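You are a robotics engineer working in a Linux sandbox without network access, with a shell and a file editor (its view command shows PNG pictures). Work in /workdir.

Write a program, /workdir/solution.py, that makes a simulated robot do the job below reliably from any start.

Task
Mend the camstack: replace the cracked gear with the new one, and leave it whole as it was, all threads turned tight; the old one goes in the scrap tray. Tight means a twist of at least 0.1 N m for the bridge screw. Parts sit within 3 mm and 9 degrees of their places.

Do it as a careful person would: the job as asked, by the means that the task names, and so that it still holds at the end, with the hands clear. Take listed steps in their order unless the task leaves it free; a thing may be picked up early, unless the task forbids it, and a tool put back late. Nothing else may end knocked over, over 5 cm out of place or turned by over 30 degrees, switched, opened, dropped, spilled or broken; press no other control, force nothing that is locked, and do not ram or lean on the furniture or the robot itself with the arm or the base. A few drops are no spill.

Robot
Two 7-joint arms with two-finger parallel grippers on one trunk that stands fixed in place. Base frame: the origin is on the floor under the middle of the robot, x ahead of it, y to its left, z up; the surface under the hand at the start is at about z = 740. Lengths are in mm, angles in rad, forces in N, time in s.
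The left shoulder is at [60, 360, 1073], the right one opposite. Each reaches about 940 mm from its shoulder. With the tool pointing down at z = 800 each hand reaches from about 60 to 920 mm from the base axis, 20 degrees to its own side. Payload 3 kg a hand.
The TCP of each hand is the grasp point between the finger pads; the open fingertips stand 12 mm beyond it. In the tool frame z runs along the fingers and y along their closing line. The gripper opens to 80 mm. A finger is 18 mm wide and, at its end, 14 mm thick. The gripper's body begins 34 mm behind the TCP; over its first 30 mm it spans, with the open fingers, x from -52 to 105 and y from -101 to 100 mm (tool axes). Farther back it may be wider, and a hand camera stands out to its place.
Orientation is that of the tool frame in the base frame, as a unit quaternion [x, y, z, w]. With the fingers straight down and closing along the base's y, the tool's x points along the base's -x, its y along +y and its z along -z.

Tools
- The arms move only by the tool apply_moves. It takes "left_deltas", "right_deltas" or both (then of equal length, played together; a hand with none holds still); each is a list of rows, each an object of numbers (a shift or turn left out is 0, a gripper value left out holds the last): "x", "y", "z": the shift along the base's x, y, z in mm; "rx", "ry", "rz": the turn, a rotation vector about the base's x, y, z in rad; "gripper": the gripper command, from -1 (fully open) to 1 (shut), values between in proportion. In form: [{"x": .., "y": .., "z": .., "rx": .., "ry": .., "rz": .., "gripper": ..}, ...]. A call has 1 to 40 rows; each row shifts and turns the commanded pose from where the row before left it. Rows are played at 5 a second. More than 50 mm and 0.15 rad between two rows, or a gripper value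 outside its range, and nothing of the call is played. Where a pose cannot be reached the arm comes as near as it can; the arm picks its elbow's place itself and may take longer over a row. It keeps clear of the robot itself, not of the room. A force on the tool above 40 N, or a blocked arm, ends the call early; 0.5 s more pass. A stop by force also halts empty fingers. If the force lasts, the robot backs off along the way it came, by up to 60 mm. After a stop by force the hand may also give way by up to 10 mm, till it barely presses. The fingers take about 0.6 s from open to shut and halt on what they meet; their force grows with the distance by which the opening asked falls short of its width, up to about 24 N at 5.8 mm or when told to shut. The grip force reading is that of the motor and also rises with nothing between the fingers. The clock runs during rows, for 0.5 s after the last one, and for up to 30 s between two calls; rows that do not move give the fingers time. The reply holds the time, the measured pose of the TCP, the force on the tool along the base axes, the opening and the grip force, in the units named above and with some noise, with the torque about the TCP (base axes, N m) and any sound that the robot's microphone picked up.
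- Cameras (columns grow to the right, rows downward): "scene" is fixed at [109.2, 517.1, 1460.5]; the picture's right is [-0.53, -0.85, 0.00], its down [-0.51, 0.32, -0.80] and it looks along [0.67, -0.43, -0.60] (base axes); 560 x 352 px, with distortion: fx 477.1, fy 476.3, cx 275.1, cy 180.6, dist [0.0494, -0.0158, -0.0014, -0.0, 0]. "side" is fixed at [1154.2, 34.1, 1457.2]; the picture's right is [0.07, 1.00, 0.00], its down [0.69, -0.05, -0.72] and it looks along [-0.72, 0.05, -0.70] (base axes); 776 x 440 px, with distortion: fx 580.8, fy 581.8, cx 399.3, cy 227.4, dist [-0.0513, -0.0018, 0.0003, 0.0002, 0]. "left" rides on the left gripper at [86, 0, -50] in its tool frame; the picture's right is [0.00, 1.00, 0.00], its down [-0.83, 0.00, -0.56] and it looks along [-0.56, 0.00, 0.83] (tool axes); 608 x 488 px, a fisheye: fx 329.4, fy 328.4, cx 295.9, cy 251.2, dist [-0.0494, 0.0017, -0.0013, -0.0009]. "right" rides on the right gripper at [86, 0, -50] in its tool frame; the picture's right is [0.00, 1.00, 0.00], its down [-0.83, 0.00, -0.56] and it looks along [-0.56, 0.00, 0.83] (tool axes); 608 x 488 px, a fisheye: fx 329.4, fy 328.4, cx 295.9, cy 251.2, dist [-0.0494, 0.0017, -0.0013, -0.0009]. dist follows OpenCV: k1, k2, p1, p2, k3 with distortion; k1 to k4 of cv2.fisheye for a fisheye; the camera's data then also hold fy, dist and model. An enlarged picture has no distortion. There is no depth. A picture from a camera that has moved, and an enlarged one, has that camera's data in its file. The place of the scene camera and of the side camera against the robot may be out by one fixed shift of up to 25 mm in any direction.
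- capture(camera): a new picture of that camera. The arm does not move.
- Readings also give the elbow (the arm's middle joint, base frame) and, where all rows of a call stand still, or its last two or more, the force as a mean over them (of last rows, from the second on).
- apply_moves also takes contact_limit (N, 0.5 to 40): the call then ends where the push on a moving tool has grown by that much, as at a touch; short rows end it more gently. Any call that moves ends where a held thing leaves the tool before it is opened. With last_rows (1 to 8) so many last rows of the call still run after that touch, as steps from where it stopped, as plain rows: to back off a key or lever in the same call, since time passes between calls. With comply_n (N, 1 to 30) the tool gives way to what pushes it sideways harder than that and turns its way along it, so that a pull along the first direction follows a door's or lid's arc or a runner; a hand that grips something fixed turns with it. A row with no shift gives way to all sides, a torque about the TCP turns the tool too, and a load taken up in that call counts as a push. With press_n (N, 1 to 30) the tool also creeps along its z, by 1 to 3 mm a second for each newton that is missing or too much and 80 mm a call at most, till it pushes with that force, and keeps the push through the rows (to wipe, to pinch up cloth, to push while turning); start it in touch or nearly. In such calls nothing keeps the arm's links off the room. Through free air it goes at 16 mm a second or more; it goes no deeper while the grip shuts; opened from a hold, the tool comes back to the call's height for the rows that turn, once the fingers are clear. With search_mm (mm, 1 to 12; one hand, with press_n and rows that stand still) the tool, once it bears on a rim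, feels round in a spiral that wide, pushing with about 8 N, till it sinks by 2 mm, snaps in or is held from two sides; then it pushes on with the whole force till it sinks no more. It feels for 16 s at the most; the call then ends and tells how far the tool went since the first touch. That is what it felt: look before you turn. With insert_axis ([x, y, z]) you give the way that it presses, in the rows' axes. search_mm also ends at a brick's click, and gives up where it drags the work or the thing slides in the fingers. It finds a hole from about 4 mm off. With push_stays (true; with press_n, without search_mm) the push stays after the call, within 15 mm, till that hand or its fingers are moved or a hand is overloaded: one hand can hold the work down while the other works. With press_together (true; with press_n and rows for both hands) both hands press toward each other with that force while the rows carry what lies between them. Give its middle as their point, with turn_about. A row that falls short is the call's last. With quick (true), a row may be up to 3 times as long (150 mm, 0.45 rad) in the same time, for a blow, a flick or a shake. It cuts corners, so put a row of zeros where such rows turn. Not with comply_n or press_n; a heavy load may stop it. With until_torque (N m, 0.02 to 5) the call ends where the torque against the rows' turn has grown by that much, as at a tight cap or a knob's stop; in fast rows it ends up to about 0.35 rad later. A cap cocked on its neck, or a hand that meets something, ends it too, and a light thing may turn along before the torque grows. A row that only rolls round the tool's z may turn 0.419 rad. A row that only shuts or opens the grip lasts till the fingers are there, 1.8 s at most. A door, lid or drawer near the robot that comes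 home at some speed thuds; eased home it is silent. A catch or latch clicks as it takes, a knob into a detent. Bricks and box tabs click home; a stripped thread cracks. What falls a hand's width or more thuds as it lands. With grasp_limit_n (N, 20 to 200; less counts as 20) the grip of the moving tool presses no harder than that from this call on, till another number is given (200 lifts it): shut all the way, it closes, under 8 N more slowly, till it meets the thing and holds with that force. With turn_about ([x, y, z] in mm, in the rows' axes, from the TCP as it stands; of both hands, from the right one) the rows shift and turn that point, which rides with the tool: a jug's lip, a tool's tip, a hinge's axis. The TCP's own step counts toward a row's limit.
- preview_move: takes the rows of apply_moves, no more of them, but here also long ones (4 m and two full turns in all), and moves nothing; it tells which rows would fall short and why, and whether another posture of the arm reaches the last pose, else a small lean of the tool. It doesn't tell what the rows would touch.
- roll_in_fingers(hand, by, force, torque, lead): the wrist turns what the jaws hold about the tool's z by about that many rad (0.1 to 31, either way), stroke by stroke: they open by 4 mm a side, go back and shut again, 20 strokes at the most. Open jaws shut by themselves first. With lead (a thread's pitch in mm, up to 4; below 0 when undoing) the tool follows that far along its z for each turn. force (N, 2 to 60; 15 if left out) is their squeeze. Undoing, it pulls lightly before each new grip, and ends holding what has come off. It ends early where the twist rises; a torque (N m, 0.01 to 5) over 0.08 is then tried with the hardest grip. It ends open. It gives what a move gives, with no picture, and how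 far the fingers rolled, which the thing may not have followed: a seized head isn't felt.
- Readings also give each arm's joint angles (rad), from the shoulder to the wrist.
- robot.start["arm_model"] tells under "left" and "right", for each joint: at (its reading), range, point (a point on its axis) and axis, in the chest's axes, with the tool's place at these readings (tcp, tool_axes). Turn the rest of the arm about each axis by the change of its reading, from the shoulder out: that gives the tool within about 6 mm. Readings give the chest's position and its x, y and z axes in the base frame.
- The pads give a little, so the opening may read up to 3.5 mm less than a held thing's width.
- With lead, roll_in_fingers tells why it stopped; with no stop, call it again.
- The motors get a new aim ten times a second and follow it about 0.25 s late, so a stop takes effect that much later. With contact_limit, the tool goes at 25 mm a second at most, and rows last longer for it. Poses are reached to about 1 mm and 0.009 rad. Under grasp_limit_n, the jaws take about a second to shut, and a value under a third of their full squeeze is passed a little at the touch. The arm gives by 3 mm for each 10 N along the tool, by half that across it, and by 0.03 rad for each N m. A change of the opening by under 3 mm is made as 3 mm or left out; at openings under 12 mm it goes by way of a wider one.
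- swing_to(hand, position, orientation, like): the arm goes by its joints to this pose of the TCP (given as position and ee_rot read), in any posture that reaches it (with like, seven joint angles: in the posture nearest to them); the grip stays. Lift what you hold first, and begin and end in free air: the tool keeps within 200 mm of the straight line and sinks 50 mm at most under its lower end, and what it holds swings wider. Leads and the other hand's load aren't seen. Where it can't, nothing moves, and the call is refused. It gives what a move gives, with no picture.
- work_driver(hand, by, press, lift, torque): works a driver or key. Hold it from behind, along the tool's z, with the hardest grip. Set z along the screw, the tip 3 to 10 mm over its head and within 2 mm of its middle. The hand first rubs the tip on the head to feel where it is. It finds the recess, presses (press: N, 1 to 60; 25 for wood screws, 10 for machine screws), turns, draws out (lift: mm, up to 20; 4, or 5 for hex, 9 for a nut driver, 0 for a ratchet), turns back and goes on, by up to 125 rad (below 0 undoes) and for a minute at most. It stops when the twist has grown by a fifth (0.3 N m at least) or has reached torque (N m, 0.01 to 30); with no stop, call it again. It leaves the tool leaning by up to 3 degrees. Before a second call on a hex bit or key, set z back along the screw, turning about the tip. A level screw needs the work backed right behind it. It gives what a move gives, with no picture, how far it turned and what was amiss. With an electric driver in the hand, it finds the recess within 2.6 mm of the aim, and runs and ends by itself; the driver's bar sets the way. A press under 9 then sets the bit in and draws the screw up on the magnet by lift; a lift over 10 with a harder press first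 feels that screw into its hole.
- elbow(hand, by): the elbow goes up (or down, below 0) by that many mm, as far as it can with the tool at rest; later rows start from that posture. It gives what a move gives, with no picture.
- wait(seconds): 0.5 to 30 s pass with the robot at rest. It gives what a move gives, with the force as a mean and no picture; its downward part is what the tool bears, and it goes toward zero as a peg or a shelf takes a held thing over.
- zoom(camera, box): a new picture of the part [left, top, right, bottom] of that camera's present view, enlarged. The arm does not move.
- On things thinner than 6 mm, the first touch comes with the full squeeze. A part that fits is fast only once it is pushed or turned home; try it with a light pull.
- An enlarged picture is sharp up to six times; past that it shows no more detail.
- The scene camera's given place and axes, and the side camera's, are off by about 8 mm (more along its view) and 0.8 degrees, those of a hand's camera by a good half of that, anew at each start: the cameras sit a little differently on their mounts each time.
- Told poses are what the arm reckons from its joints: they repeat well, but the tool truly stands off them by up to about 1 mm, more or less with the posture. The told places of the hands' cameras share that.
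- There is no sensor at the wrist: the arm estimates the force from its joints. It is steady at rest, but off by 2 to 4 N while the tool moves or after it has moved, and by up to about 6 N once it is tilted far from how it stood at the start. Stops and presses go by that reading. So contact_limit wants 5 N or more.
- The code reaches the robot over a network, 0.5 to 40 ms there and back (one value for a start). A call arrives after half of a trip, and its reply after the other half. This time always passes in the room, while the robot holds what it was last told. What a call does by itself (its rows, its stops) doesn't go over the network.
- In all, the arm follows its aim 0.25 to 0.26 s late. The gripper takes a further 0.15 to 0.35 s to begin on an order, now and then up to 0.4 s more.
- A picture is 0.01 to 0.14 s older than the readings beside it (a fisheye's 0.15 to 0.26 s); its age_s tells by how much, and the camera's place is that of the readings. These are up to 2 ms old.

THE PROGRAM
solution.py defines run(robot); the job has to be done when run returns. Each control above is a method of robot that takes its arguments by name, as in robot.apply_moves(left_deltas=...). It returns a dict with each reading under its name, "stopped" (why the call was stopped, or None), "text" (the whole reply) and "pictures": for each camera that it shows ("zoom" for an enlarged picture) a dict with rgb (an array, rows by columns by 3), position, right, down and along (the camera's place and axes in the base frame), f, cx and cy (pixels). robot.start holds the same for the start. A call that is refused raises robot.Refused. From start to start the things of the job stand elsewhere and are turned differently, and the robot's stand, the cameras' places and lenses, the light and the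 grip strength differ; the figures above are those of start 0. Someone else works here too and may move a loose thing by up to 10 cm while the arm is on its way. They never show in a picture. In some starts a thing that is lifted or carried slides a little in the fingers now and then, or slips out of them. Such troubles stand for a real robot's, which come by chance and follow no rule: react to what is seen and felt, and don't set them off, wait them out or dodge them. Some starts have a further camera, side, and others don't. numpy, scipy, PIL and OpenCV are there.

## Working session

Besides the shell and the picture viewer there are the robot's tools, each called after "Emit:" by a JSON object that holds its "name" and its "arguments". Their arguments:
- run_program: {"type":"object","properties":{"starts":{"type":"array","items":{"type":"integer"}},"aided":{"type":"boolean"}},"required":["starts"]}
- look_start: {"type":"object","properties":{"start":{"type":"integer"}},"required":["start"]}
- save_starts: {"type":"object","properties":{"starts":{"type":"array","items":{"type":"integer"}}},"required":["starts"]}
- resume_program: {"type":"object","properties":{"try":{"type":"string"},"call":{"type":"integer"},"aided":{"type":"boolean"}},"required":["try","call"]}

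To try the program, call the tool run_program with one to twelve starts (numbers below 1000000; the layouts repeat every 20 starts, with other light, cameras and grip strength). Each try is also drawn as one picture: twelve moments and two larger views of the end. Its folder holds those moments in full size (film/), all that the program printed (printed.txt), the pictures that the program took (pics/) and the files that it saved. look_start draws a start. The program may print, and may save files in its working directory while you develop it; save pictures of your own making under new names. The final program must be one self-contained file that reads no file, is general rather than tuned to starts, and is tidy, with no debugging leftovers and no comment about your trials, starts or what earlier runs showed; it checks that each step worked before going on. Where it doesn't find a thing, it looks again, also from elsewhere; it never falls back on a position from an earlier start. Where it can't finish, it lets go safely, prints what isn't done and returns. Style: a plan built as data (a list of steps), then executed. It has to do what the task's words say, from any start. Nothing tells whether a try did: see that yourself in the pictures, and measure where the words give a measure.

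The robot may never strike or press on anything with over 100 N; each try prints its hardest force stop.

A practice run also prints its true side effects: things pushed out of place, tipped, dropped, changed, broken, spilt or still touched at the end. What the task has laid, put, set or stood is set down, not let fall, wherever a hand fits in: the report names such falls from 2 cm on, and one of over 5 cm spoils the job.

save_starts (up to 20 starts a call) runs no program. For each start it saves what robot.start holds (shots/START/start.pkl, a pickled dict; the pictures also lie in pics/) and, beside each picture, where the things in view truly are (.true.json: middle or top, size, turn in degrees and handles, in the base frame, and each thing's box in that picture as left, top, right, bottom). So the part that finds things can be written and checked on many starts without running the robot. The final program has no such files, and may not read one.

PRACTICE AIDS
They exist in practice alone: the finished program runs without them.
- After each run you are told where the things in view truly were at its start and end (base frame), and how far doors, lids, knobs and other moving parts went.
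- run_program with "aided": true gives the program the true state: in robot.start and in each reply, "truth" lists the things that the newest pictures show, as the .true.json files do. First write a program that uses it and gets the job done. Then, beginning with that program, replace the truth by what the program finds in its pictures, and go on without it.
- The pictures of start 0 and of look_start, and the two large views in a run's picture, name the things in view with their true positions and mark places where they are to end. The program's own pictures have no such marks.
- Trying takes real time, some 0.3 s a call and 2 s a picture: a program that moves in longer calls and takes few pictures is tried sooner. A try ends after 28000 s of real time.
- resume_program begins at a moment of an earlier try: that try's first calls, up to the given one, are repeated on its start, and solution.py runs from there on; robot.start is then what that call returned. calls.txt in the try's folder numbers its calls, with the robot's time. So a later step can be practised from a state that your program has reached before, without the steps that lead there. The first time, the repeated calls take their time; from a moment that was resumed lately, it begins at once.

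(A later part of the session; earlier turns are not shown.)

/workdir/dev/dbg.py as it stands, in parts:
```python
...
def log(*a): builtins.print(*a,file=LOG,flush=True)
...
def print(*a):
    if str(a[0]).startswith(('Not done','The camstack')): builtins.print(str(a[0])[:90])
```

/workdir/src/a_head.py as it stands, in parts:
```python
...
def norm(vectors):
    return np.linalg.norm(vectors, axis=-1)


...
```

```bash
cd /workdir && show(){ echo "--- $1"; awk -v pat="$2" '$0~pat{f=1} f' runs/033_start$1/log.txt | grep -v ' mv ' | cut -c1-230 | head -$3; }; show 8 'DROP left blue' 34; show 11 'DROP left yellow' 16; show 13 'DROP left yellow' 14; show 19 'DROP left green cam row 0' 14
```

```text
--- 8
!! DROP left blue cam row 0 from (680.1 278.9 871.3 y-89.8 l0.1)
!! FAILED put on the blue cam : the blue cam has left the fingers t 843.9
  > hunt blue cam
    v080 examine blue cam from (779.2 99.7 816.3 y-0.2) 0.42 NO [779.8 100.  807.2] y-0 t1  T[714.0, 216.0, 746.0] y-90 t0
    v082 examine blue cam from (779.2 99.7 830.8 y-0.2) 0.51 OK [766.8 105.8 840. ] y26 t71  T[714.0, 216.0, 746.0] y-90 t0
   pick left blue cam (756.4 105.8 843.5 y8.7 l71.3)
        joint 6 margin 0.00 [ 1.56  1.21 -1.2   2.26  0.1  -0.57  1.31]
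        joint 6 margin 0.01 [ 1.56  1.22 -1.2   2.26  0.1  -0.57  1.31]
        joint 6 margin -0.00 [ 1.58  1.28 -1.22  2.26  0.09 -0.58  1.38]
        joint 6 margin 0.13 [ 1.68  0.96 -1.42  2.31 -0.11 -0.45  1.24]
  #372 swing_to {'hand': 'left', 'position': [480.0, 400.0, 1060.0], 'like': [0.103, -0.335, 0.157, 2.292, 0.056, 1.182, 0.232], 'orientation': [0.3382957270030082, 0.9410398509582398, 0.0, 0.0]} t 885.2 (480.4 400.5 1060.4 y-39.3
!! FAILED put on the blue cam : the left hand did not get to its aim (it fell short) t 885.2
   pick left blue cam (756.4 105.8 843.5 y8.7 l71.3)
        joint 5 margin 0.07 [-1.4  -1.48  1.82  1.94  2.8   0.2  -1.13]
        joint 5 margin 0.01 [-1.4  -1.69  1.86  1.88  2.85  0.2  -0.97]
    v083 l inspect blue cam 0.13 NO (779.2 111.9 838.3 y-7.4) moved [7.2 6.1 0.1] [10.6 -0.  -3.6] T[714.0, 216.0, 746.0] y-90 t0
!! FAILED put on the blue cam : the blue cam is not where it was t 892.4
  > hunt blue cam
        joint 5 margin 0.16 [-1.39 -1.55  1.81  1.95  2.7   0.22 -0.96]
    v085 examine blue cam from (779.2 99.7 816.3 y-0.2) 0.47 NO [779.8  99.9 807.2] y-1 t0  T[714.0, 216.0, 746.0] y-90 t0
    v087 examine blue cam from (779.2 99.7 830.8 y-0.2) 0.48 OK [767.2 100.6 838.9] y-13 t71  T[714.0, 216.0, 746.0] y-90 t0
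   pick left blue cam (756.8 100.6 842.5 y-94.5 l70.9)
        joint 2 margin 0.10 [-1.36 -1.63  1.78  1.96  2.6   0.26 -2.59]
        joint 2 margin -0.00 [-1.39 -1.73  1.86  1.86  2.78  0.19 -2.66]
    v088 l inspect blue cam 0.09 NO (769.8 101.2 836.7 y-10.4) moved [-2.5  0.5 -0.4] [-1.   0.   0.3] T[714.0, 216.0, 746.0] y-90 t0
!! FAILED put on the blue cam : the blue cam is not where it was t 938.3
  > hunt blue cam
        joint 2 margin 0.16 [-1.38 -1.57  1.8   1.94  2.64  0.21 -2.69]
    v090 examine blue cam from (779.2 99.7 816.3 y-0.2) 0.50 NO [779.8  99.8 807.3] y-0 t0  T[714.0, 216.0, 746.0] y-90 t0
    v092 examine blue cam from (779.2 99.7 830.8 y-0.2) 0.47 OK [766.9  99.5 839.7] y41 t71  T[714.0, 216.0, 746.0] y-90 t0
   pick left blue cam (757.0 99.5 843.1 y-64.1 l67.8)
        joint 2 margin 0.17 [-1.45 -1.55  2.    1.95  1.23 -0.02 -0.9 ]
    v093 l inspect blue cam 0.11 NO (769.6 102.6 837.7 y43.8) moved [-2.5  3.1 -0.3] [-1.3  0.   0.4] T[714.0, 216.0, 746.0] y-90 t0
!! FAILED put on the blue cam : the blue cam is not where it was t 977.2
--- 11
!! DROP left yellow cam row 1 from (580.0 339.3 870.9 y-89.5 l0.2)
!! FAILED put on the yellow cam : the yellow cam has left the fingers t 797.9
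  > hunt yellow cam
    v073 examine yellow cam from (679.9 99.5 794.3 y0.3) 0.39 NO [700.3  84.4 786.1] y-46 t59  T[620.0, 247.0, 757.0] y-90 t0
    v075 examine yellow cam from (679.9 99.5 830.8 y0.3) 0.53 OK [666.8 102.3 832.8] y28 t70  T[620.0, 247.0, 757.0] y-90 t0
   pick left yellow cam (656.5 102.3 836.5 y10.0 l70.4)
        joint 2 margin 0.16 [ 2.07  1.57 -1.31  2.23  2.64  0.22 -0.78]
        joint 2 margin 0.01 [ 2.06  1.72 -1.2   2.15  2.76  0.19 -0.73]
    v076 l inspect yellow cam 0.07 NO (672.0 110.1 830.9 y-9.5) moved [-0.   7.8 -0.1] [12.4  0.  -4.4] T[620.0, 247.0, 757.0] y-90 t0
!! FAILED put on the yellow cam : the yellow cam is not where it was t 835.5
  > hunt yellow cam
        joint 2 margin 0.17 [ 2.07  1.55 -1.3   2.23  2.62  0.21 -0.77]
    v078 examine yellow cam from (679.9 99.5 794.3 y0.3) 0.25 NO [702.3 110.7 785.8] y-26 t117  T[620.0, 247.0, 757.0] y-90 t0
    v080 examine yellow cam from (679.9 99.5 830.8 y0.3) 0.54 OK [666.5 102.8 829.9] y-27 t71  T[620.0, 247.0, 757.0] y-90 t0
   pick left yellow cam (656.0 103.0 833.4 y170.1 l71.3)
    v081 l inspect yellow cam 0.13 NO (667.4 108.8 827.9 y12.9) moved [-4.3  6.  -0.2] [-12.8   0.2   4.3] T[620.0, 247.0, 757.0] y-90 t0
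--- 13
!! DROP left yellow cam row 2 from (539.7 79.8 872.2 y-90.3 l0.1)
!! FAILED put on the yellow cam : the yellow cam has left the fingers t 1031.8
  > hunt yellow cam
    v100 examine yellow cam from (729.9 49.9 794.6 y0.0) 0.31 NO [711.4  53.5 804.6] y-53 t111  T[622.0, 37.0, 746.0] y-41 t0
    v102 examine yellow cam from (729.9 49.9 831.1 y0.0) 0.53 OK [717.1  57.5 826.5] y-4 t69  T[622.0, 37.0, 746.0] y-41 t0
   pick left yellow cam (706.8 57.4 830.5 y178.7 l68.9)
        joint 6 margin 0.06 [ 1.8   1.55 -1.4   2.28 -0.41 -0.52 -1.22]
        joint 6 margin 0.08 [ 1.79  1.59 -1.32  2.26 -0.27 -0.5  -1.29]
    v103 l inspect yellow cam 0.12 NO (717.5 61.2 824.7 y-10.5) moved [-4.7  3.7  0.2] [ 2.2  0.  -0.9] T[622.0, 37.0, 746.0] y-41 t0
!! FAILED put on the yellow cam : the yellow cam is not where it was t 1076.1
  > hunt yellow cam
        joint 6 margin 0.08 [ 1.78  1.5  -1.33  2.29 -0.26 -0.49 -1.38]
    v105 examine yellow cam from (729.9 49.9 794.6 y0.0) 0.21 NO [742.4  61.5 805.3] y-28 t119  T[622.0, 37.0, 746.0] y-41 t0
    v107 examine yellow cam from (729.9 49.9 831.1 y0.0) 0.52 OK [718.2  55.3 828.2] y-28 t70  T[622.0, 37.0, 746.0] y-41 t0
--- 19
!! DROP left green cam row 0 from (620.4 -61.2 871.8 y-89.2 l0.0)
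!! FAILED put on the green cam : the green cam has left the fingers t 1048.4
  > hunt green cam
    v095 examine green cam from (679.9 100.3 805.4 y0.3) 0.25 NO [678.5 100.8 798.5] y-1 t10  T[642.0, -97.0, 746.0] y104 t180
    v097 examine green cam from (679.9 100.3 830.9 y0.3) 0.51 OK [666.9 100.8 832.2] y-58 t70  T[642.0, -97.0, 746.0] y104 t180
   pick left green cam (657.0 100.7 835.8 y-63.4 l66.8)
    v098 l inspect green cam 0.15 NO (671.5 98.5 830.5 y-54.8) moved [-0.6 -2.3  0.1] [-2.6 -0.   0.9] T[642.0, -97.0, 746.0] y104 t180
!! FAILED put on the green cam : the green cam is not where it was t 1086.8
  > hunt green cam
    v100 examine green cam from (679.9 100.3 805.4 y0.3) 0.26 NO [679.3  99.8 795.8] y-3 t9  T[642.0, -97.0, 746.0] y104 t180
    v102 examine green cam from (679.9 100.3 830.9 y0.3) 0.56 OK [666.1 103.9 828.8] y43 t70  T[642.0, -97.0, 746.0] y104 t180
   pick left green cam (655.7 103.9 832.5 y-162.1 l70.1)
    v103 l inspect green cam 0.19 NO (664.1 104.8 827.1 y8.7) moved [-7.1  0.9  0.2] [13.9  0.1 -5. ] T[642.0, -97.0, 746.0] y104 t180
!! FAILED put on the green cam : the green cam is not where it was t 1135.4
```

```bash
cd /workdir && grep -n -i -E "force|stop" runs/033_start15/calls.txt | head; ls runs/033_start15 | grep -v pkl; grep -n -E "STOP|SHORT" runs/033_start15/log.txt | cut -c1-330; grep -n -E '#[0-9]+ (work_driver|roll_in|swing|apply)' runs/033_start15/log.txt | cut -c1-330
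```

```text
calls.txt
film
film.png
log.txt
pics
printed.txt
solution.py
72:      #67 l mv (559.0 -17.6 1038.1 y-70.2 l1.4) err [33.3 13.2 -1. ] 1.4 w 0.0 F [-1.7, 0.1, 1.3] q [ 0.3  0.3  0.3  1.7 -0.1  1.1 -0.6] STOP practice drop
202:      #189 l mv (479.8 160.1 871.2 y-90.2 l0.3) err [-0.  -0.1 -0.1] 0.1 w 0.0 F [-1.0, 0.6, 0.6] q [-0.   0.1  0.4  2.5 -0.1  0.5 -1. ] STOP practice drop
221:      #206 r mv (499.9 79.8 874.6 y96.0 l14.9) err [-0.3  0.  -0.6] 0.1 w 0.0 F [0.2, -2.1, 1.8] q [ 0.4  0.6  0.4  1.8 -0.5  1.1 -0.5] STOP practice drop
305:      #273 l mv (520.0 340.3 873.4 y-134.4 l25.1) err [ 64.  -55.3  -0.2] 9.2 w 0.0 F [0.3, -1.2, -1.4] q [ 0.8  0.3 -0.7  2.4 -0.6  0.2 -1.7] STOP practice drop
396:      #359 l mv (728.6 98.8 871.6 y-89.9 l0.3) err [ 0.1 -0.2 -0.1] 0.3 w 0.0 F [0.3, 1.6, 1.1] q [ 0.8  0.8 -0.5  1.5  0.4  1.  -1.4] STOP practice drop
54:  #51 work_driver {'hand': 'left', 'by': -3, 'press': 10, 'lift': 4, 'torque': 1.0} t 117.1 (729.6 152.2 1002.4 y-109.7 l1.0) w 33.0 | None | ['turned: -2.985']
67:  #63 work_driver {'hand': 'left', 'by': -3, 'press': 10, 'lift': 4, 'torque': 1.0} t 164.4 (728.0 48.0 1003.1 y-109.7 l1.6) w 32.8 | None | ['turned: -2.967']
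86:  #81 roll_in_fingers {'hand': 'left', 'by': -31, 'force': 25, 'lead': -1.0} t 259.3 (729.4 151.1 848.6 y107.8 l0.6) w 17.4 | None | ['fingers rolled: -15.533', 'strokes: 6']
95:  #91 roll_in_fingers {'hand': 'left', 'by': -31, 'force': 25, 'lead': -1.0} t 321.0 (729.3 151.7 853.3 y107.2 l0.3) w 9.9 | it has come off its thread and is still held | ['fingers rolled: -12.392', 'strokes: 5']
124:  #119 roll_in_fingers {'hand': 'left', 'by': -31, 'force': 25, 'lead': -1.0} t 423.9 (729.2 46.8 848.3 y90.8 l0.4) w 17.2 | None | ['fingers rolled: -15.359', 'strokes: 6']
133:  #129 roll_in_fingers {'hand': 'left', 'by': -31, 'force': 25, 'lead': -1.0} t 485.7 (729.1 46.6 851.7 y90.6 l0.3) w 9.9 | it has come off its thread and is still held | ['fingers rolled: -12.217', 'strokes: 5']
538:  #488 roll_in_fingers {'hand': 'left', 'by': 31, 'force': 15, 'lead': 1.0, 'torque': 0.05} t 1271.2 (729.0 151.2 843.3 y-173.0 l0.1) w 17.8 | None | ['fingers rolled: 11.345', 'strokes: 10']
547:  #498 roll_in_fingers {'hand': 'left', 'by': np.float64(21.851410806081432), 'force': 15, 'lead': 1.0, 'torque': 0.05} t 1356.4 (729.0 151.5 843.2 y9.4 l0.1) w 17.8 | None | ['fingers rolled: 11.345', 'strokes: 10']
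555:  #507 roll_in_fingers {'hand': 'left', 'by': np.float64(9.91336008158483), 'force': 15, 'lead': 1.0, 'torque': 0.05} t 1431.6 (729.5 151.1 843.2 y-6.9 l0.4) w 17.8 | the twist at the wrist rose to the torque asked for | ['fingers rolled: 5.271', 'strokes: 10']
595:  #543 roll_in_fingers {'hand': 'left', 'by': 31, 'force': 15, 'lead': 1.0, 'torque': 0.05} t 1483.3 (730.8 47.8 850.3 y-70.0 l0.5) w 10.6 | the force on the tool passed its limit at 83 N (the readings are from after the stop); the commanded pose is now the measured one | ['stops so far: 1, the hardest at 83 N', 'fingers rol
604:  #553 roll_in_fingers {'hand': 'left', 'by': 31, 'force': 15, 'lead': 1.0, 'torque': 0.05} t 1499.9 (729.3 46.8 851.4 y-69.9 l0.2) w 0.0 | the jaws are shut, and hold nothing | ['stops so far: 1, the hardest at 83 N', 'fingers rolled: 0.0', 'strokes: 0']
613:  #563 roll_in_fingers {'hand': 'left', 'by': np.float64(30.017697024116114), 'force': 15, 'lead': 1.0, 'torque': 0.05} t 1592.2 (729.1 47.8 843.0 y-110.2 l0.8) w 17.8 | the twist at the wrist rose to the torque asked for | ['stops so far: 1, the hardest at 83 N', 'fingers rolled: 16.685', 'strokes: 8']
622:  #573 roll_in_fingers {'hand': 'left', 'by': np.float64(13.681415047659499), 'force': 15, 'lead': 1.0, 'torque': 0.05} t 1666.8 (729.3 47.4 842.7 y-117.7 l0.3) w 16.7 | None | ['stops so far: 1, the hardest at 83 N', 'fingers rolled: 9.931', 'strokes: 8']
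658:  #609 work_driver {'hand': 'left', 'by': 9, 'press': 10, 'lift': 4, 'torque': 0.3} t 1753.7 (727.7 152.0 1001.0 y-125.3 l0.8) w 33.7 | the twist has grown | ['stops so far: 1, the hardest at 83 N', 'turned: 0.087']
671:  #621 work_driver {'hand': 'left', 'by': 9, 'press': 10, 'lift': 4, 'torque': 0.3} t 1790.0 (726.8 47.4 1000.9 y148.3 l0.5) w 33.4 | the twist has grown | ['stops so far: 1, the hardest at 83 N', 'turned: 1.03']
```

```bash
cd /workdir && sed -n 556,622p runs/033_start15/log.txt | cut -c1-260; sed -n 595p runs/033_start15/log.txt | cut -c260-700
```

```text
      #509 l mv (729.5 151.1 868.2 y-6.9 l0.4) err [-0.4  0.1  0.2] 0.0 w 20.9 F [1.5, -0.3, 2.3] q [ 0.3  0.7  0.   1.6 -0.   0.9  0.2] 
      #511 l mv (729.0 150.8 860.8 y-62.4 l0.0) err [0.2 0.2 0.2] 0.4 w 0.0 F [0.6, 0.6, 0.3] q [ 0.2  0.7  0.2  1.6 -0.2  0.9 -0.7] 
      #512 l mv (729.2 151.0 839.0 y-62.7 l0.3) err [-0.2 -0.5  7.7] 0.0 w 0.0 F [0.9, 0.8, 1.5] q [ 0.2  0.7  0.2  1.6 -0.2  0.8 -0.7] touch
      #513 l mv (729.0 150.5 854.7 y-62.7 l0.3) err [ 0.1  0.1 -0.1] 0.0 w 0.0 F [-0.2, 1.0, 2.2] q [ 0.2  0.7  0.2  1.6 -0.2  0.8 -0.7] 
    feel -0.1
== step 23 put in the right screw t 1441.9 call 513
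   pick left right screw (700.7 419.3 765.5 y-33.8 l0.0)
      #514 l mv (729.1 150.6 866.9 y-62.7 l0.3) err [-0.3  0.1  0. ] 0.5 w 27.1 F [0.9, -0.1, 1.5] q [ 0.1  0.7  0.2  1.6 -0.2  0.9 -0.7] 
      #515 l mv (700.7 419.3 866.9 y-33.8 l0.0) err [0.3 0.4 0.1] 0.3 w 27.1 F [1.5, -0.1, 1.6] q [-0.1  0.5  0.   1.8 -0.   0.8 -0.7] 
      #516 l mv (700.7 419.3 855.5 y-33.8 l0.0) err [ 0.2 -0.5 -0. ] 0.5 w 27.1 F [0.3, -1.2, 0.2] q [-0.1  0.6  0.   1.8 -0.   0.7 -0.7] 
    v125 l inspect right screw 0.74 OK (700.7 419.7 742.0 y-47.7) moved [0.  0.4 0. ] [  0.    0.  -13.9] T[730.0, 152.0, 827.0] y-81 t0 T[700.0, 421.0, 751.0] y92 t0
      #518 l mv (700.7 419.7 810.5 y-47.7 l0.0) err [-0.3  0.4  0.5] 0.5 w 20.0 F [1.2, -0.7, 1.4] q [-0.2  0.7  0.1  1.8 -0.1  0.6 -0.9] 
      #519 l mv (700.7 419.7 765.5 y-47.7 l0.0) err [ 0.3 -0.  -0.7] 0.3 w 20.0 F [-0.9, 0.6, 1.8] q [-0.2  0.8  0.1  1.8 -0.1  0.6 -0.9] 
   picked w 9.9
      #521 l mv (701.0 419.7 790.3 y-47.8 l0.4) err [ 0.   0.  -0.5] 0.0 w 9.7 F [0.6, -0.1, 1.6] q [-0.2  0.7  0.1  1.8 -0.1  0.6 -0.9] 
      #522 l mv (701.0 419.7 877.8 y-47.8 l0.4) err [-0.6  0.4  1.1] 0.2 w 9.7 F [-0.3, -0.2, -0.3] q [-0.2  0.5  0.1  1.9 -0.1  0.8 -0.9] 
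      #523 l mv (730.2 71.7 877.8 y-68.3 l0.0) err [-0.1 -0.2 -0.1] 0.2 w 9.7 F [0.2, 1.1, -0.4] q [ 0.2  0.8  0.2  1.4 -0.2  1.  -0.7] 
      #524 l mv (730.2 71.7 873.8 y-68.3 l0.0) err [ 0.1 -0.1 -0.2] 0.2 w 9.7 F [0.9, 1.0, 0.1] q [ 0.2  0.8  0.2  1.4 -0.2  1.  -0.7] 
    v126 l inspect held screw 0.80 OK (729.5 71.6 850.3 y111.6) moved [-0.5 -0.  -0. ] [-1.1  3.5 -0. ] T[730.0, 152.0, 827.0] y-81 t0 T[730.0, 74.0, 860.0] y71 t4 in tool [ 0.3 -0.8 23.3]
      #526 l mv (730.7 71.7 867.8 y-68.3 l0.0) err [0.1 1.  0.2] 0.4 w 9.7 F [0.9, 1.5, -0.6] q [ 0.2  0.8  0.2  1.4 -0.2  1.  -0.7] 
      #527 l mv (730.8 72.7 846.0 y-68.0 l0.3) err [ 1.  -0.7  7.3] 0.0 w 9.7 F [-0.5, 1.2, 2.8] q [ 0.2  0.8  0.2  1.4 -0.2  0.9 -0.7] touch
      #528 l mv (731.8 72.0 861.3 y-68.0 l0.3) err [-1.   0.2 -0.6] 0.0 w 9.7 F [-1.0, 1.6, 1.6] q [ 0.2  0.8  0.2  1.4 -0.2  0.9 -0.7] 
    feel -0.5
    v127 l inspect held screw 0.77 OK g1/2(0.50) (729.6 72.8 837.9 y112.2) moved [-0.3  0.7  0. ] [-1.2  3.6  0.2] T[730.0, 152.0, 827.0] y-81 t0 T[730.0, 75.0, 847.0] y72 t4 in tool [ 1.  -0.8 22.8]
    v128 l inspect bridge 0.81 OK (729.8 98.8 822.5 y1.7) moved [0.1 1.1 0. ] [0.  0.  1.4] T[730.0, 100.0, 827.0] y-88 t0
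      #531 l mv (732.4 46.2 863.3 y-70.0 l0.0) err [-0.4 -0.3  0.7] 0.3 w 9.7 F [0.3, -1.2, 1.0] q [ 0.3  0.9  0.2  1.3 -0.2  1.  -0.7] 
      #532 l mv (732.0 45.9 842.0 y-70.2 l0.2) err [1.1 0.4 3.2] 0.0 w 9.9 F [0.6, 0.2, 1.7] q [ 0.3  0.9  0.2  1.3 -0.2  0.9 -0.7] touch
      #534 l mv (732.8 46.3 935.2 y-70.2 l0.2) err [-1.1 -0.4 -0.3] 0.0 w 16.7 F [-0.6, -0.3, 1.6] q [ 0.3  0.8  0.2  1.3 -0.2  1.1 -0.7] 
      #535 l mv (728.9 46.8 860.8 y-70.1 l0.0) err [ 0.1 -0.2  0.3] 0.2 w 0.0 F [-0.9, -0.5, 2.8] q [ 0.3  0.9  0.2  1.3 -0.2  1.  -0.7] 
      #536 l mv (729.0 46.6 839.1 y-70.0 l0.2) err [ 0.6 -0.2 13.3] 0.0 w 0.0 F [-0.6, -1.5, 3.1] q [ 0.3  0.9  0.2  1.3 -0.2  1.  -0.7] touch
      #537 l mv (729.6 46.4 860.4 y-70.0 l0.2) err [-0.2  0.2 -0.5] 0.1 w 0.0 F [0.1, -1.4, 0.1] q [ 0.3  0.9  0.2  1.3 -0.2  1.  -0.7] 
    feel 5.6
== step 24 run in the right screw t 1475.3 call 537
      #538 l mv (728.9 46.8 860.8 y-70.1 l0.0) err [-0.4  0.4  0.5] 0.1 w 0.0 F [-0.2, -0.8, 0.2] q [ 0.3  0.9  0.2  1.4 -0.2  1.  -0.7] 
      #539 l mv (728.5 47.2 839.3 y-70.0 l0.1) err [ 0.6 -0.5 13.2] 0.1 w 0.0 F [0.3, -1.5, 0.9] q [ 0.3  0.9  0.2  1.3 -0.2  1.  -0.7] touch
      #540 l mv (729.1 46.7 860.5 y-70.0 l0.2) err [-0.3  0.2 -0.4] 0.1 w 0.0 F [0.9, -1.6, -0.4] q [ 0.3  0.9  0.2  1.3 -0.2  1.  -0.7] 
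    feel 5.7
      #541 l mv (728.9 46.8 855.5 y-70.1 l0.0) err [-0.1  0.1  0.3] 0.2 w 20.0 F [0.2, -1.2, 0.2] q [ 0.3  0.9  0.2  1.3 -0.2  1.  -0.7] 
      #542 l mv (728.9 46.8 847.5 y-70.1 l0.0) err [0.7 0.2 1.7] 0.2 w 20.0 F [-0.8, -0.6, 3.6] q [ 0.3  0.9  0.2  1.3 -0.2  0.9 -0.7] 
  #543 roll_in_fingers {'hand': 'left', 'by': 31, 'force': 15, 'lead': 1.0, 'torque': 0.05} t 1483.3 (730.8 47.8 850.3 y-70.0 l0.5) w 10.6 | the force on the tool passed its limit at 83 N (the readings are from after the stop); the commanded pose is now the me
      #545 l mv (730.1 48.3 874.6 y-70.0 l0.5) err [ 0.2 -0.4  0.2] 0.0 w 20.5 F [1.5, -2.9, 1.5] q [ 0.3  0.8  0.2  1.4 -0.2  1.  -0.7] 
      #547 l mv (728.9 46.8 867.0 y-70.1 l0.0) err [-0.3 -0.1 -0. ] 0.4 w 0.0 F [0.8, -0.8, 2.9] q [ 0.3  0.8  0.2  1.3 -0.2  1.  -0.7] 
      #548 l mv (728.9 46.8 860.8 y-70.1 l0.0) err [-0.3 -0.1  0.5] 0.2 w 0.0 F [0.5, -1.5, 2.2] q [ 0.3  0.9  0.2  1.3 -0.2  1.  -0.7] 
      #549 l mv (728.6 46.7 839.3 y-70.0 l0.2) err [ 0.9 -0.4 13.5] 0.0 w 0.0 F [1.4, 1.3, 3.5] q [ 0.3  0.9  0.2  1.3 -0.2  1.  -0.7] touch
      #550 l mv (729.5 46.3 860.8 y-70.0 l0.2) err [-0.4  1.1 -0.6] 0.1 w 0.0 F [-0.3, 0.3, 1.7] q [ 0.3  0.9  0.2  1.3 -0.2  1.  -0.7] 
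    feel 6.0
      #551 l mv (728.9 46.8 855.8 y-70.1 l0.0) err [-0.4 -0.4 -0.2] 0.1 w 20.0 F [0.1, 0.6, 2.9] q [ 0.3  0.9  0.2  1.3 -0.2  1.  -0.7] 
      #552 l mv (728.9 46.8 847.8 y-70.1 l0.0) err [0.3 0.4 1. ] 0.5 w 20.0 F [0.0, 1.7, 3.4] q [ 0.3  0.9  0.2  1.4 -0.2  0.9 -0.7] 
  #553 roll_in_fingers {'hand': 'left', 'by': 31, 'force': 15, 'lead': 1.0, 'torque': 0.05} t 1499.9 (729.3 46.8 851.4 y-69.9 l0.2) w 0.0 | the jaws are shut, and hold nothing | ['stops so far: 1, the hardest at 83 N', 'fingers rolled: 0.0', 'strokes: 0']
      #555 l mv (729.3 46.8 876.3 y-69.9 l0.2) err [-0.2  0.1  0.3] 0.0 w 20.0 F [0.8, 1.2, 1.9] q [ 0.3  0.8  0.2  1.3 -0.2  1.  -0.7] 
      #557 l mv (728.9 46.8 866.8 y-70.1 l0.0) err [ 0.1 -0.1  0.2] 0.2 w 0.0 F [0.1, -0.8, 3.7] q [ 0.3  0.8  0.2  1.3 -0.2  1.  -0.7] 
      #558 l mv (728.9 46.8 860.8 y-70.1 l0.0) err [0.1 0.1 0.3] 0.2 w 0.0 F [-0.2, -1.6, 4.0] q [ 0.3  0.9  0.2  1.3 -0.2  1.  -0.7] 
      #559 l mv (729.0 46.9 839.1 y-70.2 l0.1) err [ 0.2  0.  12. ] 0.0 w 0.0 F [0.2, -1.3, 2.7] q [ 0.3  0.9  0.2  1.3 -0.2  0.9 -0.7] touch
      #560 l mv (729.2 46.9 859.1 y-70.2 l0.1) err [-0.1  0.1 -0.1] 0.0 w 0.0 F [-0.3, 0.0, 1.7] q [ 0.3  0.9  0.2  1.3 -0.2  1.  -0.7] 
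    feel 4.3
      #561 l mv (728.9 46.8 854.1 y-70.1 l0.0) err [-0.1 -0.4 -0.1] 0.5 w 20.0 F [0.2, 1.1, 2.6] q [ 0.3  0.9  0.2  1.3 -0.2  1.  -0.7] 
      #562 l mv (728.9 46.8 846.1 y-70.1 l0.0) err [ 0.2 -0.1  0.1] 0.4 w 20.0 F [0.2, 0.8, 2.6] q [ 0.3  0.9  0.2  1.4 -0.2  0.9 -0.7] 
  #563 roll_in_fingers {'hand': 'left', 'by': np.float64(30.017697024116114), 'force': 15, 'lead': 1.0, 'torque': 0.05} t 1592.2 (729.1 47.8 843.0 y-110.2 l0.8) w 17.8 | the twist at the wrist rose to the torque asked for | ['stops so far: 1, the hardest at 83
      #565 l mv (729.1 47.8 868.0 y-110.2 l0.8) err [ 0.   0.  -0.2] 0.1 w 20.9 F [0.4, -1.1, 0.9] q [ 0.2  0.8  0.3  1.4 -0.3  1.  -1.3] 
      #567 l mv (728.9 46.8 867.2 y-70.1 l0.0) err [ 0.3  0.1 -0.1] 0.2 w 0.0 F [0.6, -0.1, 2.8] q [ 0.3  0.8  0.2  1.3 -0.2  1.  -0.7] 
      #568 l mv (728.9 46.8 860.8 y-70.1 l0.0) err [-0.5  0.  -0.1] 0.2 w 0.0 F [0.3, -1.5, 0.0] q [ 0.3  0.8  0.2  1.4 -0.2  1.  -0.7] 
      #569 l mv (728.4 46.8 838.7 y-70.3 l0.1) err [0.2 0.1 9.8] 0.0 w 0.0 F [-0.1, -0.6, 0.7] q [ 0.3  0.9  0.2  1.3 -0.2  0.9 -0.7] touch
      #570 l mv (728.6 46.9 856.5 y-70.3 l0.1) err [-0.1  0.  -0.3] 0.0 w 0.0 F [0.0, -1.1, 1.4] q [ 0.3  0.9  0.2  1.4 -0.2  1.  -0.7] 
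    feel 1.7
      #571 l mv (728.9 46.8 851.7 y-70.1 l0.0) err [-0.6 -0.4  0.2] 0.5 w 20.0 F [0.0, -0.6, 2.1] q [ 0.3  0.9  0.2  1.4 -0.2  0.9 -0.7] 
      #572 l mv (728.9 46.8 843.7 y-70.1 l0.0) err [0.6 0.1 0.5] 0.2 w 20.0 F [0.2, -0.6, 2.1] q [ 0.3  0.9  0.2  1.3 -0.2  0.9 -0.7] 
  #573 roll_in_fingers {'hand': 'left', 'by': np.float64(13.681415047659499), 'force': 15, 'lead': 1.0, 'torque': 0.05} t 1666.8 (729.3 47.4 842.7 y-117.7 l0.3) w 16.7 | None | ['stops so far: 1, the hardest at 83 N', 'fingers rolled: 9.931', 'strokes: 8']
easured one | ['stops so far: 1, the hardest at 83 N', 'fingers rolled: 0.0', 'strokes: 0']
```

```bash
cd /workdir && awk '/== step 8 /{f=1} f' runs/033_start9/log.txt | cut -c1-220 | tail -42 | head -36; echo; awk '/DROP left screwdriver/{f=1} f' runs/033_start16/log.txt | grep -v ' mv '| cut -c1-200 | head -14;  awk '/DROP left bridge/{f=1} f' runs/033_start14/log.txt | grep -v ' mv '| cut -c1-200 | head -14; awk '/== step 15 /{f=1} f' runs/033_start18/log.txt | grep -v ' mv '| cut -c1-200 | head -8
```

```text
      #197 l mv (704.3 373.4 856.4 y-43.8 l0.0) err [-0.1  0.3 -0.3] 0.3 w 79.9 F [0.4, -0.5, -1.3] q [-0.1  0.6  0.1  1.8 -0.1  0.7 -0.8] 
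    v052 l inspect right screw 0.17 NO (697.1 373.4 742.9 y-46.6) moved [-7.2  0.1  0. ] [ 0.   0.  -2.8] T[739.0, 371.0, 751.0] y67 t0 T[728.0, 249.0, 744.0] y-35 t77
      #199 l mv (704.2 373.7 867.9 y-44.0 l0.2) err [-0.1 -0.1  0.5] 0.0 w 79.9 F [0.2, -1.1, -0.6] q [-0.1  0.5  0.1  1.8 -0.   0.7 -0.8] 
      #200 l mv (590.0 230.0 1090.0 y0.0 l0.0) err [ 0.  -0.8  0.4] 0.4 w 79.9 F [-1.6, 1.6, -1.0] q [ 0.2 -0.   0.1  2.   0.   1.1  0.2] 
    v054 l inspect screw block 0.80 OK (723.9 373.5 740.4 y-0.1) moved [3.9 8.5 0. ] [0.  0.  0.1] T[721.0, 370.0, 745.0] y0 t0
      #203 l mv (703.9 373.5 868.0 y-43.8 l0.0) err [ 0.3  0.7 -1.1] 0.1 w 79.9 F [-1.7, -0.3, 0.4] q [-0.1  0.5  0.1  1.8 -0.   0.7 -0.8] 
      #204 l mv (703.9 373.5 856.4 y-43.8 l0.0) err [-0.1  0.2  1.3] 0.5 w 79.9 F [-0.8, 0.7, -1.0] q [-0.1  0.6  0.   1.8 -0.   0.7 -0.8] 
    v055 l inspect right screw 0.17 NO (697.4 374.4 742.9 y-40.7) moved [-6.5  0.8  0. ] [0.  0.  3.1] T[739.0, 371.0, 751.0] y67 t0 T[728.0, 249.0, 744.0] y-35 t77
      #206 l mv (703.8 373.7 868.1 y-43.8 l0.5) err [ 0.2  0.  -0.1] 0.0 w 79.9 F [-0.4, 0.0, -2.9] q [-0.1  0.5  0.   1.9 -0.   0.7 -0.8] 
      #207 l mv (590.0 230.0 1090.0 y0.0 l0.0) err [-0.5 -0.3 -0.9] 0.4 w 79.9 F [-0.9, -0.2, 0.1] q [ 0.2 -0.   0.1  2.   0.   1.1  0.2] 
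    v057 l inspect screw block 0.80 OK (722.9 373.9 740.4 y-0.1) moved [2.9 3.9 0. ] [ 0.  0. -0.] T[721.0, 370.0, 745.0] y0 t0
      #210 l mv (702.9 373.9 868.0 y-43.8 l0.0) err [ 0.9 -0.2  0.3] 0.3 w 79.9 F [-3.6, 0.4, 0.1] q [-0.1  0.5  0.   1.9 -0.   0.7 -0.8] 
      #211 l mv (702.9 373.9 856.4 y-43.8 l0.0) err [-0.5  0.6  0.2] 0.2 w 79.9 F [-0.5, 1.2, -0.3] q [-0.1  0.6  0.   1.9 -0.   0.7 -0.8] 
    v058 l inspect right screw 0.18 NO (696.4 373.5 742.9 y-31.8) moved [-6.5 -0.4  0. ] [ 0.  0. 12.] T[739.0, 371.0, 751.0] y67 t0 T[728.0, 249.0, 744.0] y-35 t77
      #213 l mv (702.4 374.5 867.9 y-43.9 l0.2) err [-0.4  0.   0.3] 0.0 w 79.9 F [-1.0, 0.9, -1.2] q [-0.1  0.5  0.   1.9 -0.   0.7 -0.8] 
      #214 l mv (590.0 230.0 1090.0 y0.0 l0.0) err [-0.5 -0.5  0.3] 0.1 w 79.9 F [0.2, -0.1, -1.2] q [ 0.2 -0.   0.1  2.   0.   1.1  0.2] 
    v060 l inspect screw block 0.80 OK (723.8 373.7 740.4 y-0.1) moved [3.8 3.7 0. ] [ 0.  0. -0.] T[721.0, 370.0, 745.0] y0 t0
      #217 l mv (703.8 373.7 867.7 y-43.8 l0.0) err [ 0.5  0.5 -0.5] 0.2 w 79.9 F [-2.3, 0.2, -2.2] q [-0.1  0.5  0.   1.8 -0.   0.7 -0.8] 
      #218 l mv (703.8 373.7 856.4 y-43.8 l0.0) err [ 0.5 -0.  -0.4] 0.3 w 79.9 F [-1.7, -1.4, -1.3] q [-0.1  0.6  0.   1.8 -0.   0.7 -0.8] 
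    v061 l inspect right screw 0.17 NO (697.3 373.0 742.9 y-39.5) moved [-6.6 -0.7  0. ] [0.  0.  4.3] T[739.0, 371.0, 751.0] y67 t0 T[728.0, 249.0, 744.0] y-35 t77
      #220 l mv (704.3 373.7 867.9 y-43.8 l0.3) err [0.  0.2 0.5] 0.0 w 79.9 F [-2.0, 1.2, -1.0] q [-0.1  0.5  0.   1.8 -0.   0.8 -0.8] 
      #221 l mv (590.0 230.0 1090.0 y0.0 l0.0) err [-0.2 -0.6  0.3] 0.4 w 79.9 F [0.1, 1.8, -0.4] q [ 0.2 -0.   0.1  2.  -0.   1.1  0.2] 
    v063 l inspect screw block 0.80 OK (724.0 374.1 740.4 y-0.1) moved [ 4.  -0.9  0. ] [ 0.   0.  -0.1] T[721.0, 370.0, 745.0] y0 t0
      #224 l mv (704.0 374.2 868.0 y-43.7 l0.0) err [ 0.3  0.6 -1.3] 0.3 w 79.9 F [-0.7, 0.8, -0.3] q [-0.1  0.6  0.   1.8 -0.   0.8 -0.8] 
      #225 l mv (704.0 374.2 856.4 y-43.7 l0.0) err [-0.7 -0.9  1. ] 0.3 w 79.9 F [-1.1, 0.6, -1.3] q [-0.1  0.6  0.   1.8 -0.   0.7 -0.8] 
    v064 l inspect right screw 0.18 NO (697.1 372.6 742.9 y-44.4) moved [-6.8 -1.6  0. ] [ 0.   0.  -0.7] T[739.0, 371.0, 751.0] y67 t0 T[728.0, 249.0, 744.0] y-35 t77
      #227 l mv (703.3 373.3 867.9 y-43.8 l0.3) err [ 0.3 -0.1 -0.4] 0.0 w 79.9 F [-0.9, 0.4, -1.1] q [-0.1  0.5  0.   1.8 -0.   0.8 -0.8] 
      #228 l mv (590.0 230.0 1090.0 y0.0 l0.0) err [-0.1  0.3  0.8] 0.5 w 79.9 F [-0.5, 0.6, -0.3] q [ 0.2 -0.   0.1  2.  -0.   1.1  0.2] 
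    v066 l inspect screw block 0.79 OK (724.6 374.3 740.4 y-0.0) moved [4.6 4.3 0. ] [0.  0.  0.1] T[721.0, 370.0, 745.0] y0 t0
      #231 l mv (704.6 374.3 867.9 y-43.7 l0.0) err [ 0.3  0.5 -0.7] 0.3 w 79.9 F [-2.1, -1.3, -1.3] q [-0.   0.6  0.   1.8 -0.   0.7 -0.8] 
      #232 l mv (704.6 374.3 856.4 y-43.7 l0.0) err [ 0.  -0.8  0.3] 0.2 w 79.9 F [-0.9, -0.8, -1.0] q [-0.   0.6  0.   1.8 -0.   0.7 -0.8] 
    v067 l inspect right screw 0.18 NO (697.6 372.9 742.9 y-47.3) moved [-6.9 -1.3  0. ] [ 0.   0.  -3.6] T[739.0, 371.0, 751.0] y67 t0 T[728.0, 249.0, 744.0] y-35 t77
      #234 l mv (704.6 373.5 867.8 y-43.5 l0.1) err [-0.1 -0.2 -0.1] 0.0 w 79.9 F [-1.2, 1.1, -0.4] q [-0.   0.5  0.   1.8 -0.   0.7 -0.8] 
      #235 l mv (590.0 230.0 1090.0 y0.0 l0.0) err [-0.6  0.   0.6] 0.2 w 79.9 F [-0.6, 1.2, 0.7] q [ 0.2 -0.   0.1  2.  -0.   1.1  0.2] 
    v069 l inspect screw block 0.81 OK (723.6 373.6 740.4 y-0.1) moved [3.6 3.6 0. ] [ 0.  0. -0.] T[721.0, 370.0, 745.0] y0 t0
      #238 l mv (703.6 373.6 867.8 y-43.8 l0.0) err [0.2 0.9 0.1] 0.4 w 79.9 F [-2.8, 0.0, -1.9] q [-0.   0.5  0.   1.8 -0.   0.8 -0.8] 

!! DROP left screwdriver row 0 from (679.8 154.4 1032.4 y-67.3 l1.3)
!! FAILED loosen the right screw : the screwdriver has left the fingers t 146.8
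  > hunt screwdriver
    v029 examine screwdriver from (780.0 25.0 758.3 y82.5) 0.77 NO [779.8  21.4 752.5] y86 t3 flat T[783.0, 21.0, 752.0] y82 t101
    v032 examine screwdriver from (765.0 -80.0 758.3 y-96.3) 0.43 NO [765.7 -88.3 766.3] y-101 t9  T[783.0, 21.0, 752.0] y82 t101
    v034 examine screwdriver from (730.0 -115.0 758.3 y-116.9) 0.30 NO [ 751.5 -114.2  756.3] y-110 t2  T[783.0, 21.0, 752.0] y82 t101
    v036 examine screwdriver from (740.0 20.0 758.3 y110.0) 0.30 NO [745.9   2.5 744.4] y102 t22  T[783.0, 21.0, 752.0] y82 t101
    v040 examine screwdriver from (775.0 20.0 758.3 y82.5) 0.78 NO [779.7  21.1 753.6] y86 t3 flat T[783.0, 21.0, 752.0] y82 t101
    v043 examine screwdriver from (765.0 -85.0 758.3 y-96.3) 0.46 NO [767.1 -88.6 771.2] y-99 t15  T[783.0, 21.0, 752.0] y82 t101
    v047 examine screwdriver from (805.0 -85.0 758.3 y-68.8) 0.24 NO [784.4 -85.5 760.9] y-81 t13  T[783.0, 21.0, 752.0] y82 t101
    v050 examine screwdriver from (730.0 15.0 758.3 y116.9) 0.30 NO [750.1  18.6 758.8] y106 t1  T[783.0, 21.0, 752.0] y82 t101
    v054 examine screwdriver from (770.0 25.0 758.3 y89.4) 0.81 NO [779.9  21.5 753.5] y86 t3 flat T[783.0, 21.0, 752.0] y82 t101
    v057 examine screwdriver from (770.0 -85.0 758.3 y-89.4) 0.43 NO [766.9 -88.9 768.6] y-99 t13  T[783.0, 21.0, 752.0] y82 t101
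    v061 examine screwdriver from (730.0 -75.0 758.3 y-116.9) 0.28 NO [751.7 -82.7 763.6] y-105 t2  T[783.0, 21.0, 752.0] y82 t101
!! DROP left bridge row 2 from (730.6 100.1 869.0 y-89.7 l0.2)
!! FAILED take off the bridge : the bridge has left the fingers t 552.0
  > hunt bridge
    v044 examine bridge from (700.0 90.0 758.0 y19.5) 0.40 NO [685.1 100.6 764.2] y-33 t80  T[617.0, 177.0, 751.0] y-90 t90
    v046 examine bridge from (735.0 40.0 758.0 y48.7) 0.08 NO [729.8  57.4 765. ] y79 t48  T[617.0, 177.0, 751.0] y-90 t90
    v048 examine bridge from (615.0 175.0 758.0 y0.0) 0.66 OK [615.8 176.7 752.3] y-3 t81  T[617.0, 177.0, 751.0] y-90 t90
  > move_aside bridge
  > drag bridge
!! FAILED take off the bridge : the bridge first had to be drawn clear t 619.4
  > hunt bridge
    v051 examine bridge from (700.0 90.0 758.0 y19.5) 0.39 NO [684.9 100.9 766. ] y-29 t79  T[617.0, 177.0, 751.0] y-90 t90
    v053 examine bridge from (735.0 35.0 758.0 y48.7) 0.06 NO [737.7  50.  768.1] y110 t68  T[617.0, 177.0, 751.0] y-90 t90
    v055 examine bridge from (615.0 175.0 758.0 y0.0) 0.66 OK [615.5 176.5 751.7] y-1 t81  T[617.0, 177.0, 751.0] y-90 t90
  > move_aside bridge
== step 15 put on the new gear t 678.6 call 258
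  > move_aside new gear
   pick right new gear (791.5 -38.9 754.3 y146.3 l5.0)
    v060 r inspect new gear 0.86 OK (789.6 -44.5 739.5 y-34.4) moved [-1.8 -5.5  0. ] [ 0.   0.  -0.7] T[789.0, -43.0, 747.0] y-124 t0
   picked w 50.6
  > set_aside right
!! FAILED put on the new gear : there is no room for the new gear t 697.0
  > move_aside new gear
```

```bash
cd /workdir && cat > /tmp/ex.py <<'E'
import re,glob,sys,numpy as np
rows=[]
for f in sorted(sum((glob.glob(f'runs/{r}_*/log.txt') for r in sys.argv[1:]),[])):
    for l in open(f):
        m=re.match(r'\s+v(\d+) examine (.*) from \((.*?)\) ([-\d.]+) (OK|NO) \[(.*?)\] y(\S+) t(\d+) (flat)? ?(T\[(.*?)\] y(\S+) t(\S+))?',l)
        if m:
            p=np.array(m[6].split(),float); d=np.linalg.norm(p-np.array(m[11].split(','),float)) if m[10] else 999
            rows.append((m[2],float(m[4]),m[5],d,int(m[8]),m[13],f.split('/')[1][2:],m[1],p[2]))
print('true:'); 
for r in sorted(rows,key=lambda r:r[1]):
    if r[3]<8 and r[1]<0.72: print('  %s %.2f %s d%.0f t%d/%s %s v%s z%.0f'%r)
print(len([r for r in rows if r[3]<8]),'true in all; false over .45:')
seen=set()
for r in sorted(rows,key=lambda r:-r[1]):
    if r[3]>=8 and r[1]>0.45 and (r[0],r[6]) not in seen: seen.add((r[0],r[6])); print('  %s %.2f %s d%.0f t%d/%s %s v%s z%.0f'%r)
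E
python3 /tmp/ex.py 032 033; echo; for f in runs/030_*/log.txt runs/033_*/log.txt; do awk '/== step .* run in/{f=1;next} f&&/feel/{printf "%s ",$2; f=0}' $f; done; echo; grep -h "inspect bridge" runs/033_start1[057]/log.txt | tail -22 | cut -c1-140
```

```text
true:
  red cam 0.48 OK d1 t10/10 2_start3 v060 z748
  bridge 0.56 NO d5 t1/0 3_start10 v063 z744
  yellow cam 0.64 OK d1 t180/180 3_start19 v069 z746
  bridge 0.66 OK d2 t81/90 3_start14 v048 z752
  bridge 0.66 OK d2 t81/90 3_start14 v055 z752
  green cam 0.66 OK d1 t1/0 3_start19 v058 z746
  yellow cam 0.66 OK d1 t1/0 3_start19 v089 z747
  new gear 0.70 OK d3 t0/0 3_start15 v068 z750
70 true in all; false over .45:
  bridge 0.71 OK d96 t75/90 3_start14 v078 z769
  cracked gear 0.69 OK d999 t180/None 2_start1 v060 z749
  yellow cam 0.58 OK d166 t70/0 3_start11 v085 z831
  cracked gear 0.57 OK d999 t1/None 2_start2 v060 z748
  green cam 0.57 OK d219 t70/180 3_start19 v117 z828
  yellow cam 0.55 OK d128 t69/0 3_start13 v142 z829
  blue cam 0.55 OK d149 t71/0 3_start8 v112 z843
  screwdriver 0.54 NO d111 t8/80 2_start3 v030 z764
  blue cam 0.52 OK d129 t71/180 3_start15 v089 z834
  screwdriver 0.50 NO d114 t16/101 3_start16 v098 z771

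4.40 4.60 4.60 4.40 4.60 4.50 4.50 4.50 4.30 4.50 4.50 4.20 4.30 4.40 4.40 4.50 4.60 4.60 4.4 4.4 5.6 5.7 4.5 4.4 
    v120 l inspect bridge 0.86 OK (728.9 98.0 822.5 y0.2) moved [-0.  -0.8  0. ] [0.  0.  0.3] T[730.0, 101.0, 827.0] y-90 t0
    v124 l inspect bridge 0.81 OK (729.7 97.7 822.5 y0.3) moved [ 0.8 -0.2  0. ] [0.  0.  0.1] T[730.0, 101.0, 827.0] y-90 t0
    v128 l inspect bridge 0.81 OK (729.8 98.8 822.5 y1.7) moved [0.1 1.1 0. ] [0.  0.  1.4] T[730.0, 100.0, 827.0] y-88 t0
    v135 l inspect bridge 0.86 OK (729.6 98.4 822.5 y-0.6) moved [ 0.7 -0.4  0. ] [ 0.   0.  -0.6] T[729.0, 100.0, 827.0] y-91 t0
    v138 l inspect bridge 0.87 OK (729.3 98.1 822.5 y-0.8) moved [ 0.4 -0.6  0. ] [ 0.   0.  -0.7] T[729.0, 100.0, 827.0] y-91 t0
    v022 l inspect bridge 0.86 OK (680.8 99.3 822.8 y0.2) moved [0.9 0.4 0. ] [0.  0.  0.1] T[680.0, 100.0, 827.0] y-90 t0
    v025 l inspect bridge 0.88 OK (680.6 99.4 822.8 y0.2) moved [0.8 0.4 0. ] [0.  0.  0.1] T[680.0, 100.0, 827.0] y-90 t0
    v041 l inspect bridge 0.88 OK (680.1 100.0 822.8 y0.2) moved [0.3 1.  0. ] [0.  0.  0.1] T[680.0, 100.0, 827.0] y-90 t0
    v043 l inspect bridge 0.93 OK (519.6 219.6 779.9 y0.2) moved [-0.2 -0.2 -0.2] [-0.2  1.4 -0. ] T[520.0, 220.0, 784.0] y-90 t1 in tool [-
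    v044 l inspect bridge 0.86 OK (520.8 219.9 739.8 y0.2) moved [ 0.8 -0.1  0. ] [ 0.  0. -0.] T[520.0, 221.0, 744.0] y-90 t0
    v080 l inspect bridge 0.91 OK (520.3 221.0 739.8 y0.4) moved [-0.5  1.   0. ] [0.  0.  0.1] T[520.0, 221.0, 744.0] y-90 t0
    v090 l inspect bridge 0.88 OK (470.1 128.7 739.8 y-5.2) moved [-0.1  0.5  0. ] [0. 0. 0.] T[470.0, 128.0, 744.0] y-95 t0
    v100 l inspect bridge 0.92 OK (595.1 106.2 739.8 y-12.2) moved [ 0.2 -0.6  0. ] [0.  0.  0.2] T[595.0, 107.0, 744.0] y-102 t0
    v102 l inspect bridge 0.90 OK (520.1 220.3 779.2 y-11.9) moved [-0.1  0.3 -0.3] [-0.5 -0.5  0.2] T[520.0, 220.0, 784.0] y-102 t0 in tool
    v103 l inspect bridge 0.87 OK (519.7 219.1 739.8 y-12.1) moved [-0.3 -0.9  0. ] [0.  0.  0.1] T[520.0, 220.0, 744.0] y-102 t0
    v104 l inspect bridge 0.89 OK (519.8 219.4 739.8 y-11.9) moved [0.1 0.3 0. ] [0.  0.  0.2] T[520.0, 220.0, 744.0] y-102 t0
    v106 l inspect bridge 0.85 OK (679.0 98.3 840.3 y-0.0) moved [-0.7  0.4  0.1] [-0.3  0.7 -0.1] T[679.0, 99.0, 844.0] y-90 t0 in tool [ 0
    v107 l inspect bridge 0.91 OK (680.4 99.1 822.8 y0.2) moved [0.5 0.1 0. ] [0.  0.  0.1] T[680.0, 100.0, 827.0] y-90 t0
    v111 l inspect bridge 0.80 OK (680.5 99.7 822.8 y0.3) moved [0.1 0.6 0. ] [0.  0.  0.1] T[680.0, 100.0, 827.0] y-90 t0
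    v115 l inspect bridge 0.76 OK (680.6 100.4 822.8 y0.3) moved [0.1 0.7 0. ] [ 0.  0. -0.] T[680.0, 101.0, 827.0] y-90 t0
    v122 l inspect bridge 0.84 OK (681.5 99.4 822.8 y0.7) moved [1.6 0.4 0. ] [0.  0.  0.5] T[680.0, 101.0, 827.0] y-90 t0
    v125 l inspect bridge 0.87 OK (681.2 99.7 822.8 y0.6) moved [1.4 0.7 0. ] [0.  0.  0.5] T[680.0, 101.0, 827.0] y-90 t0
```

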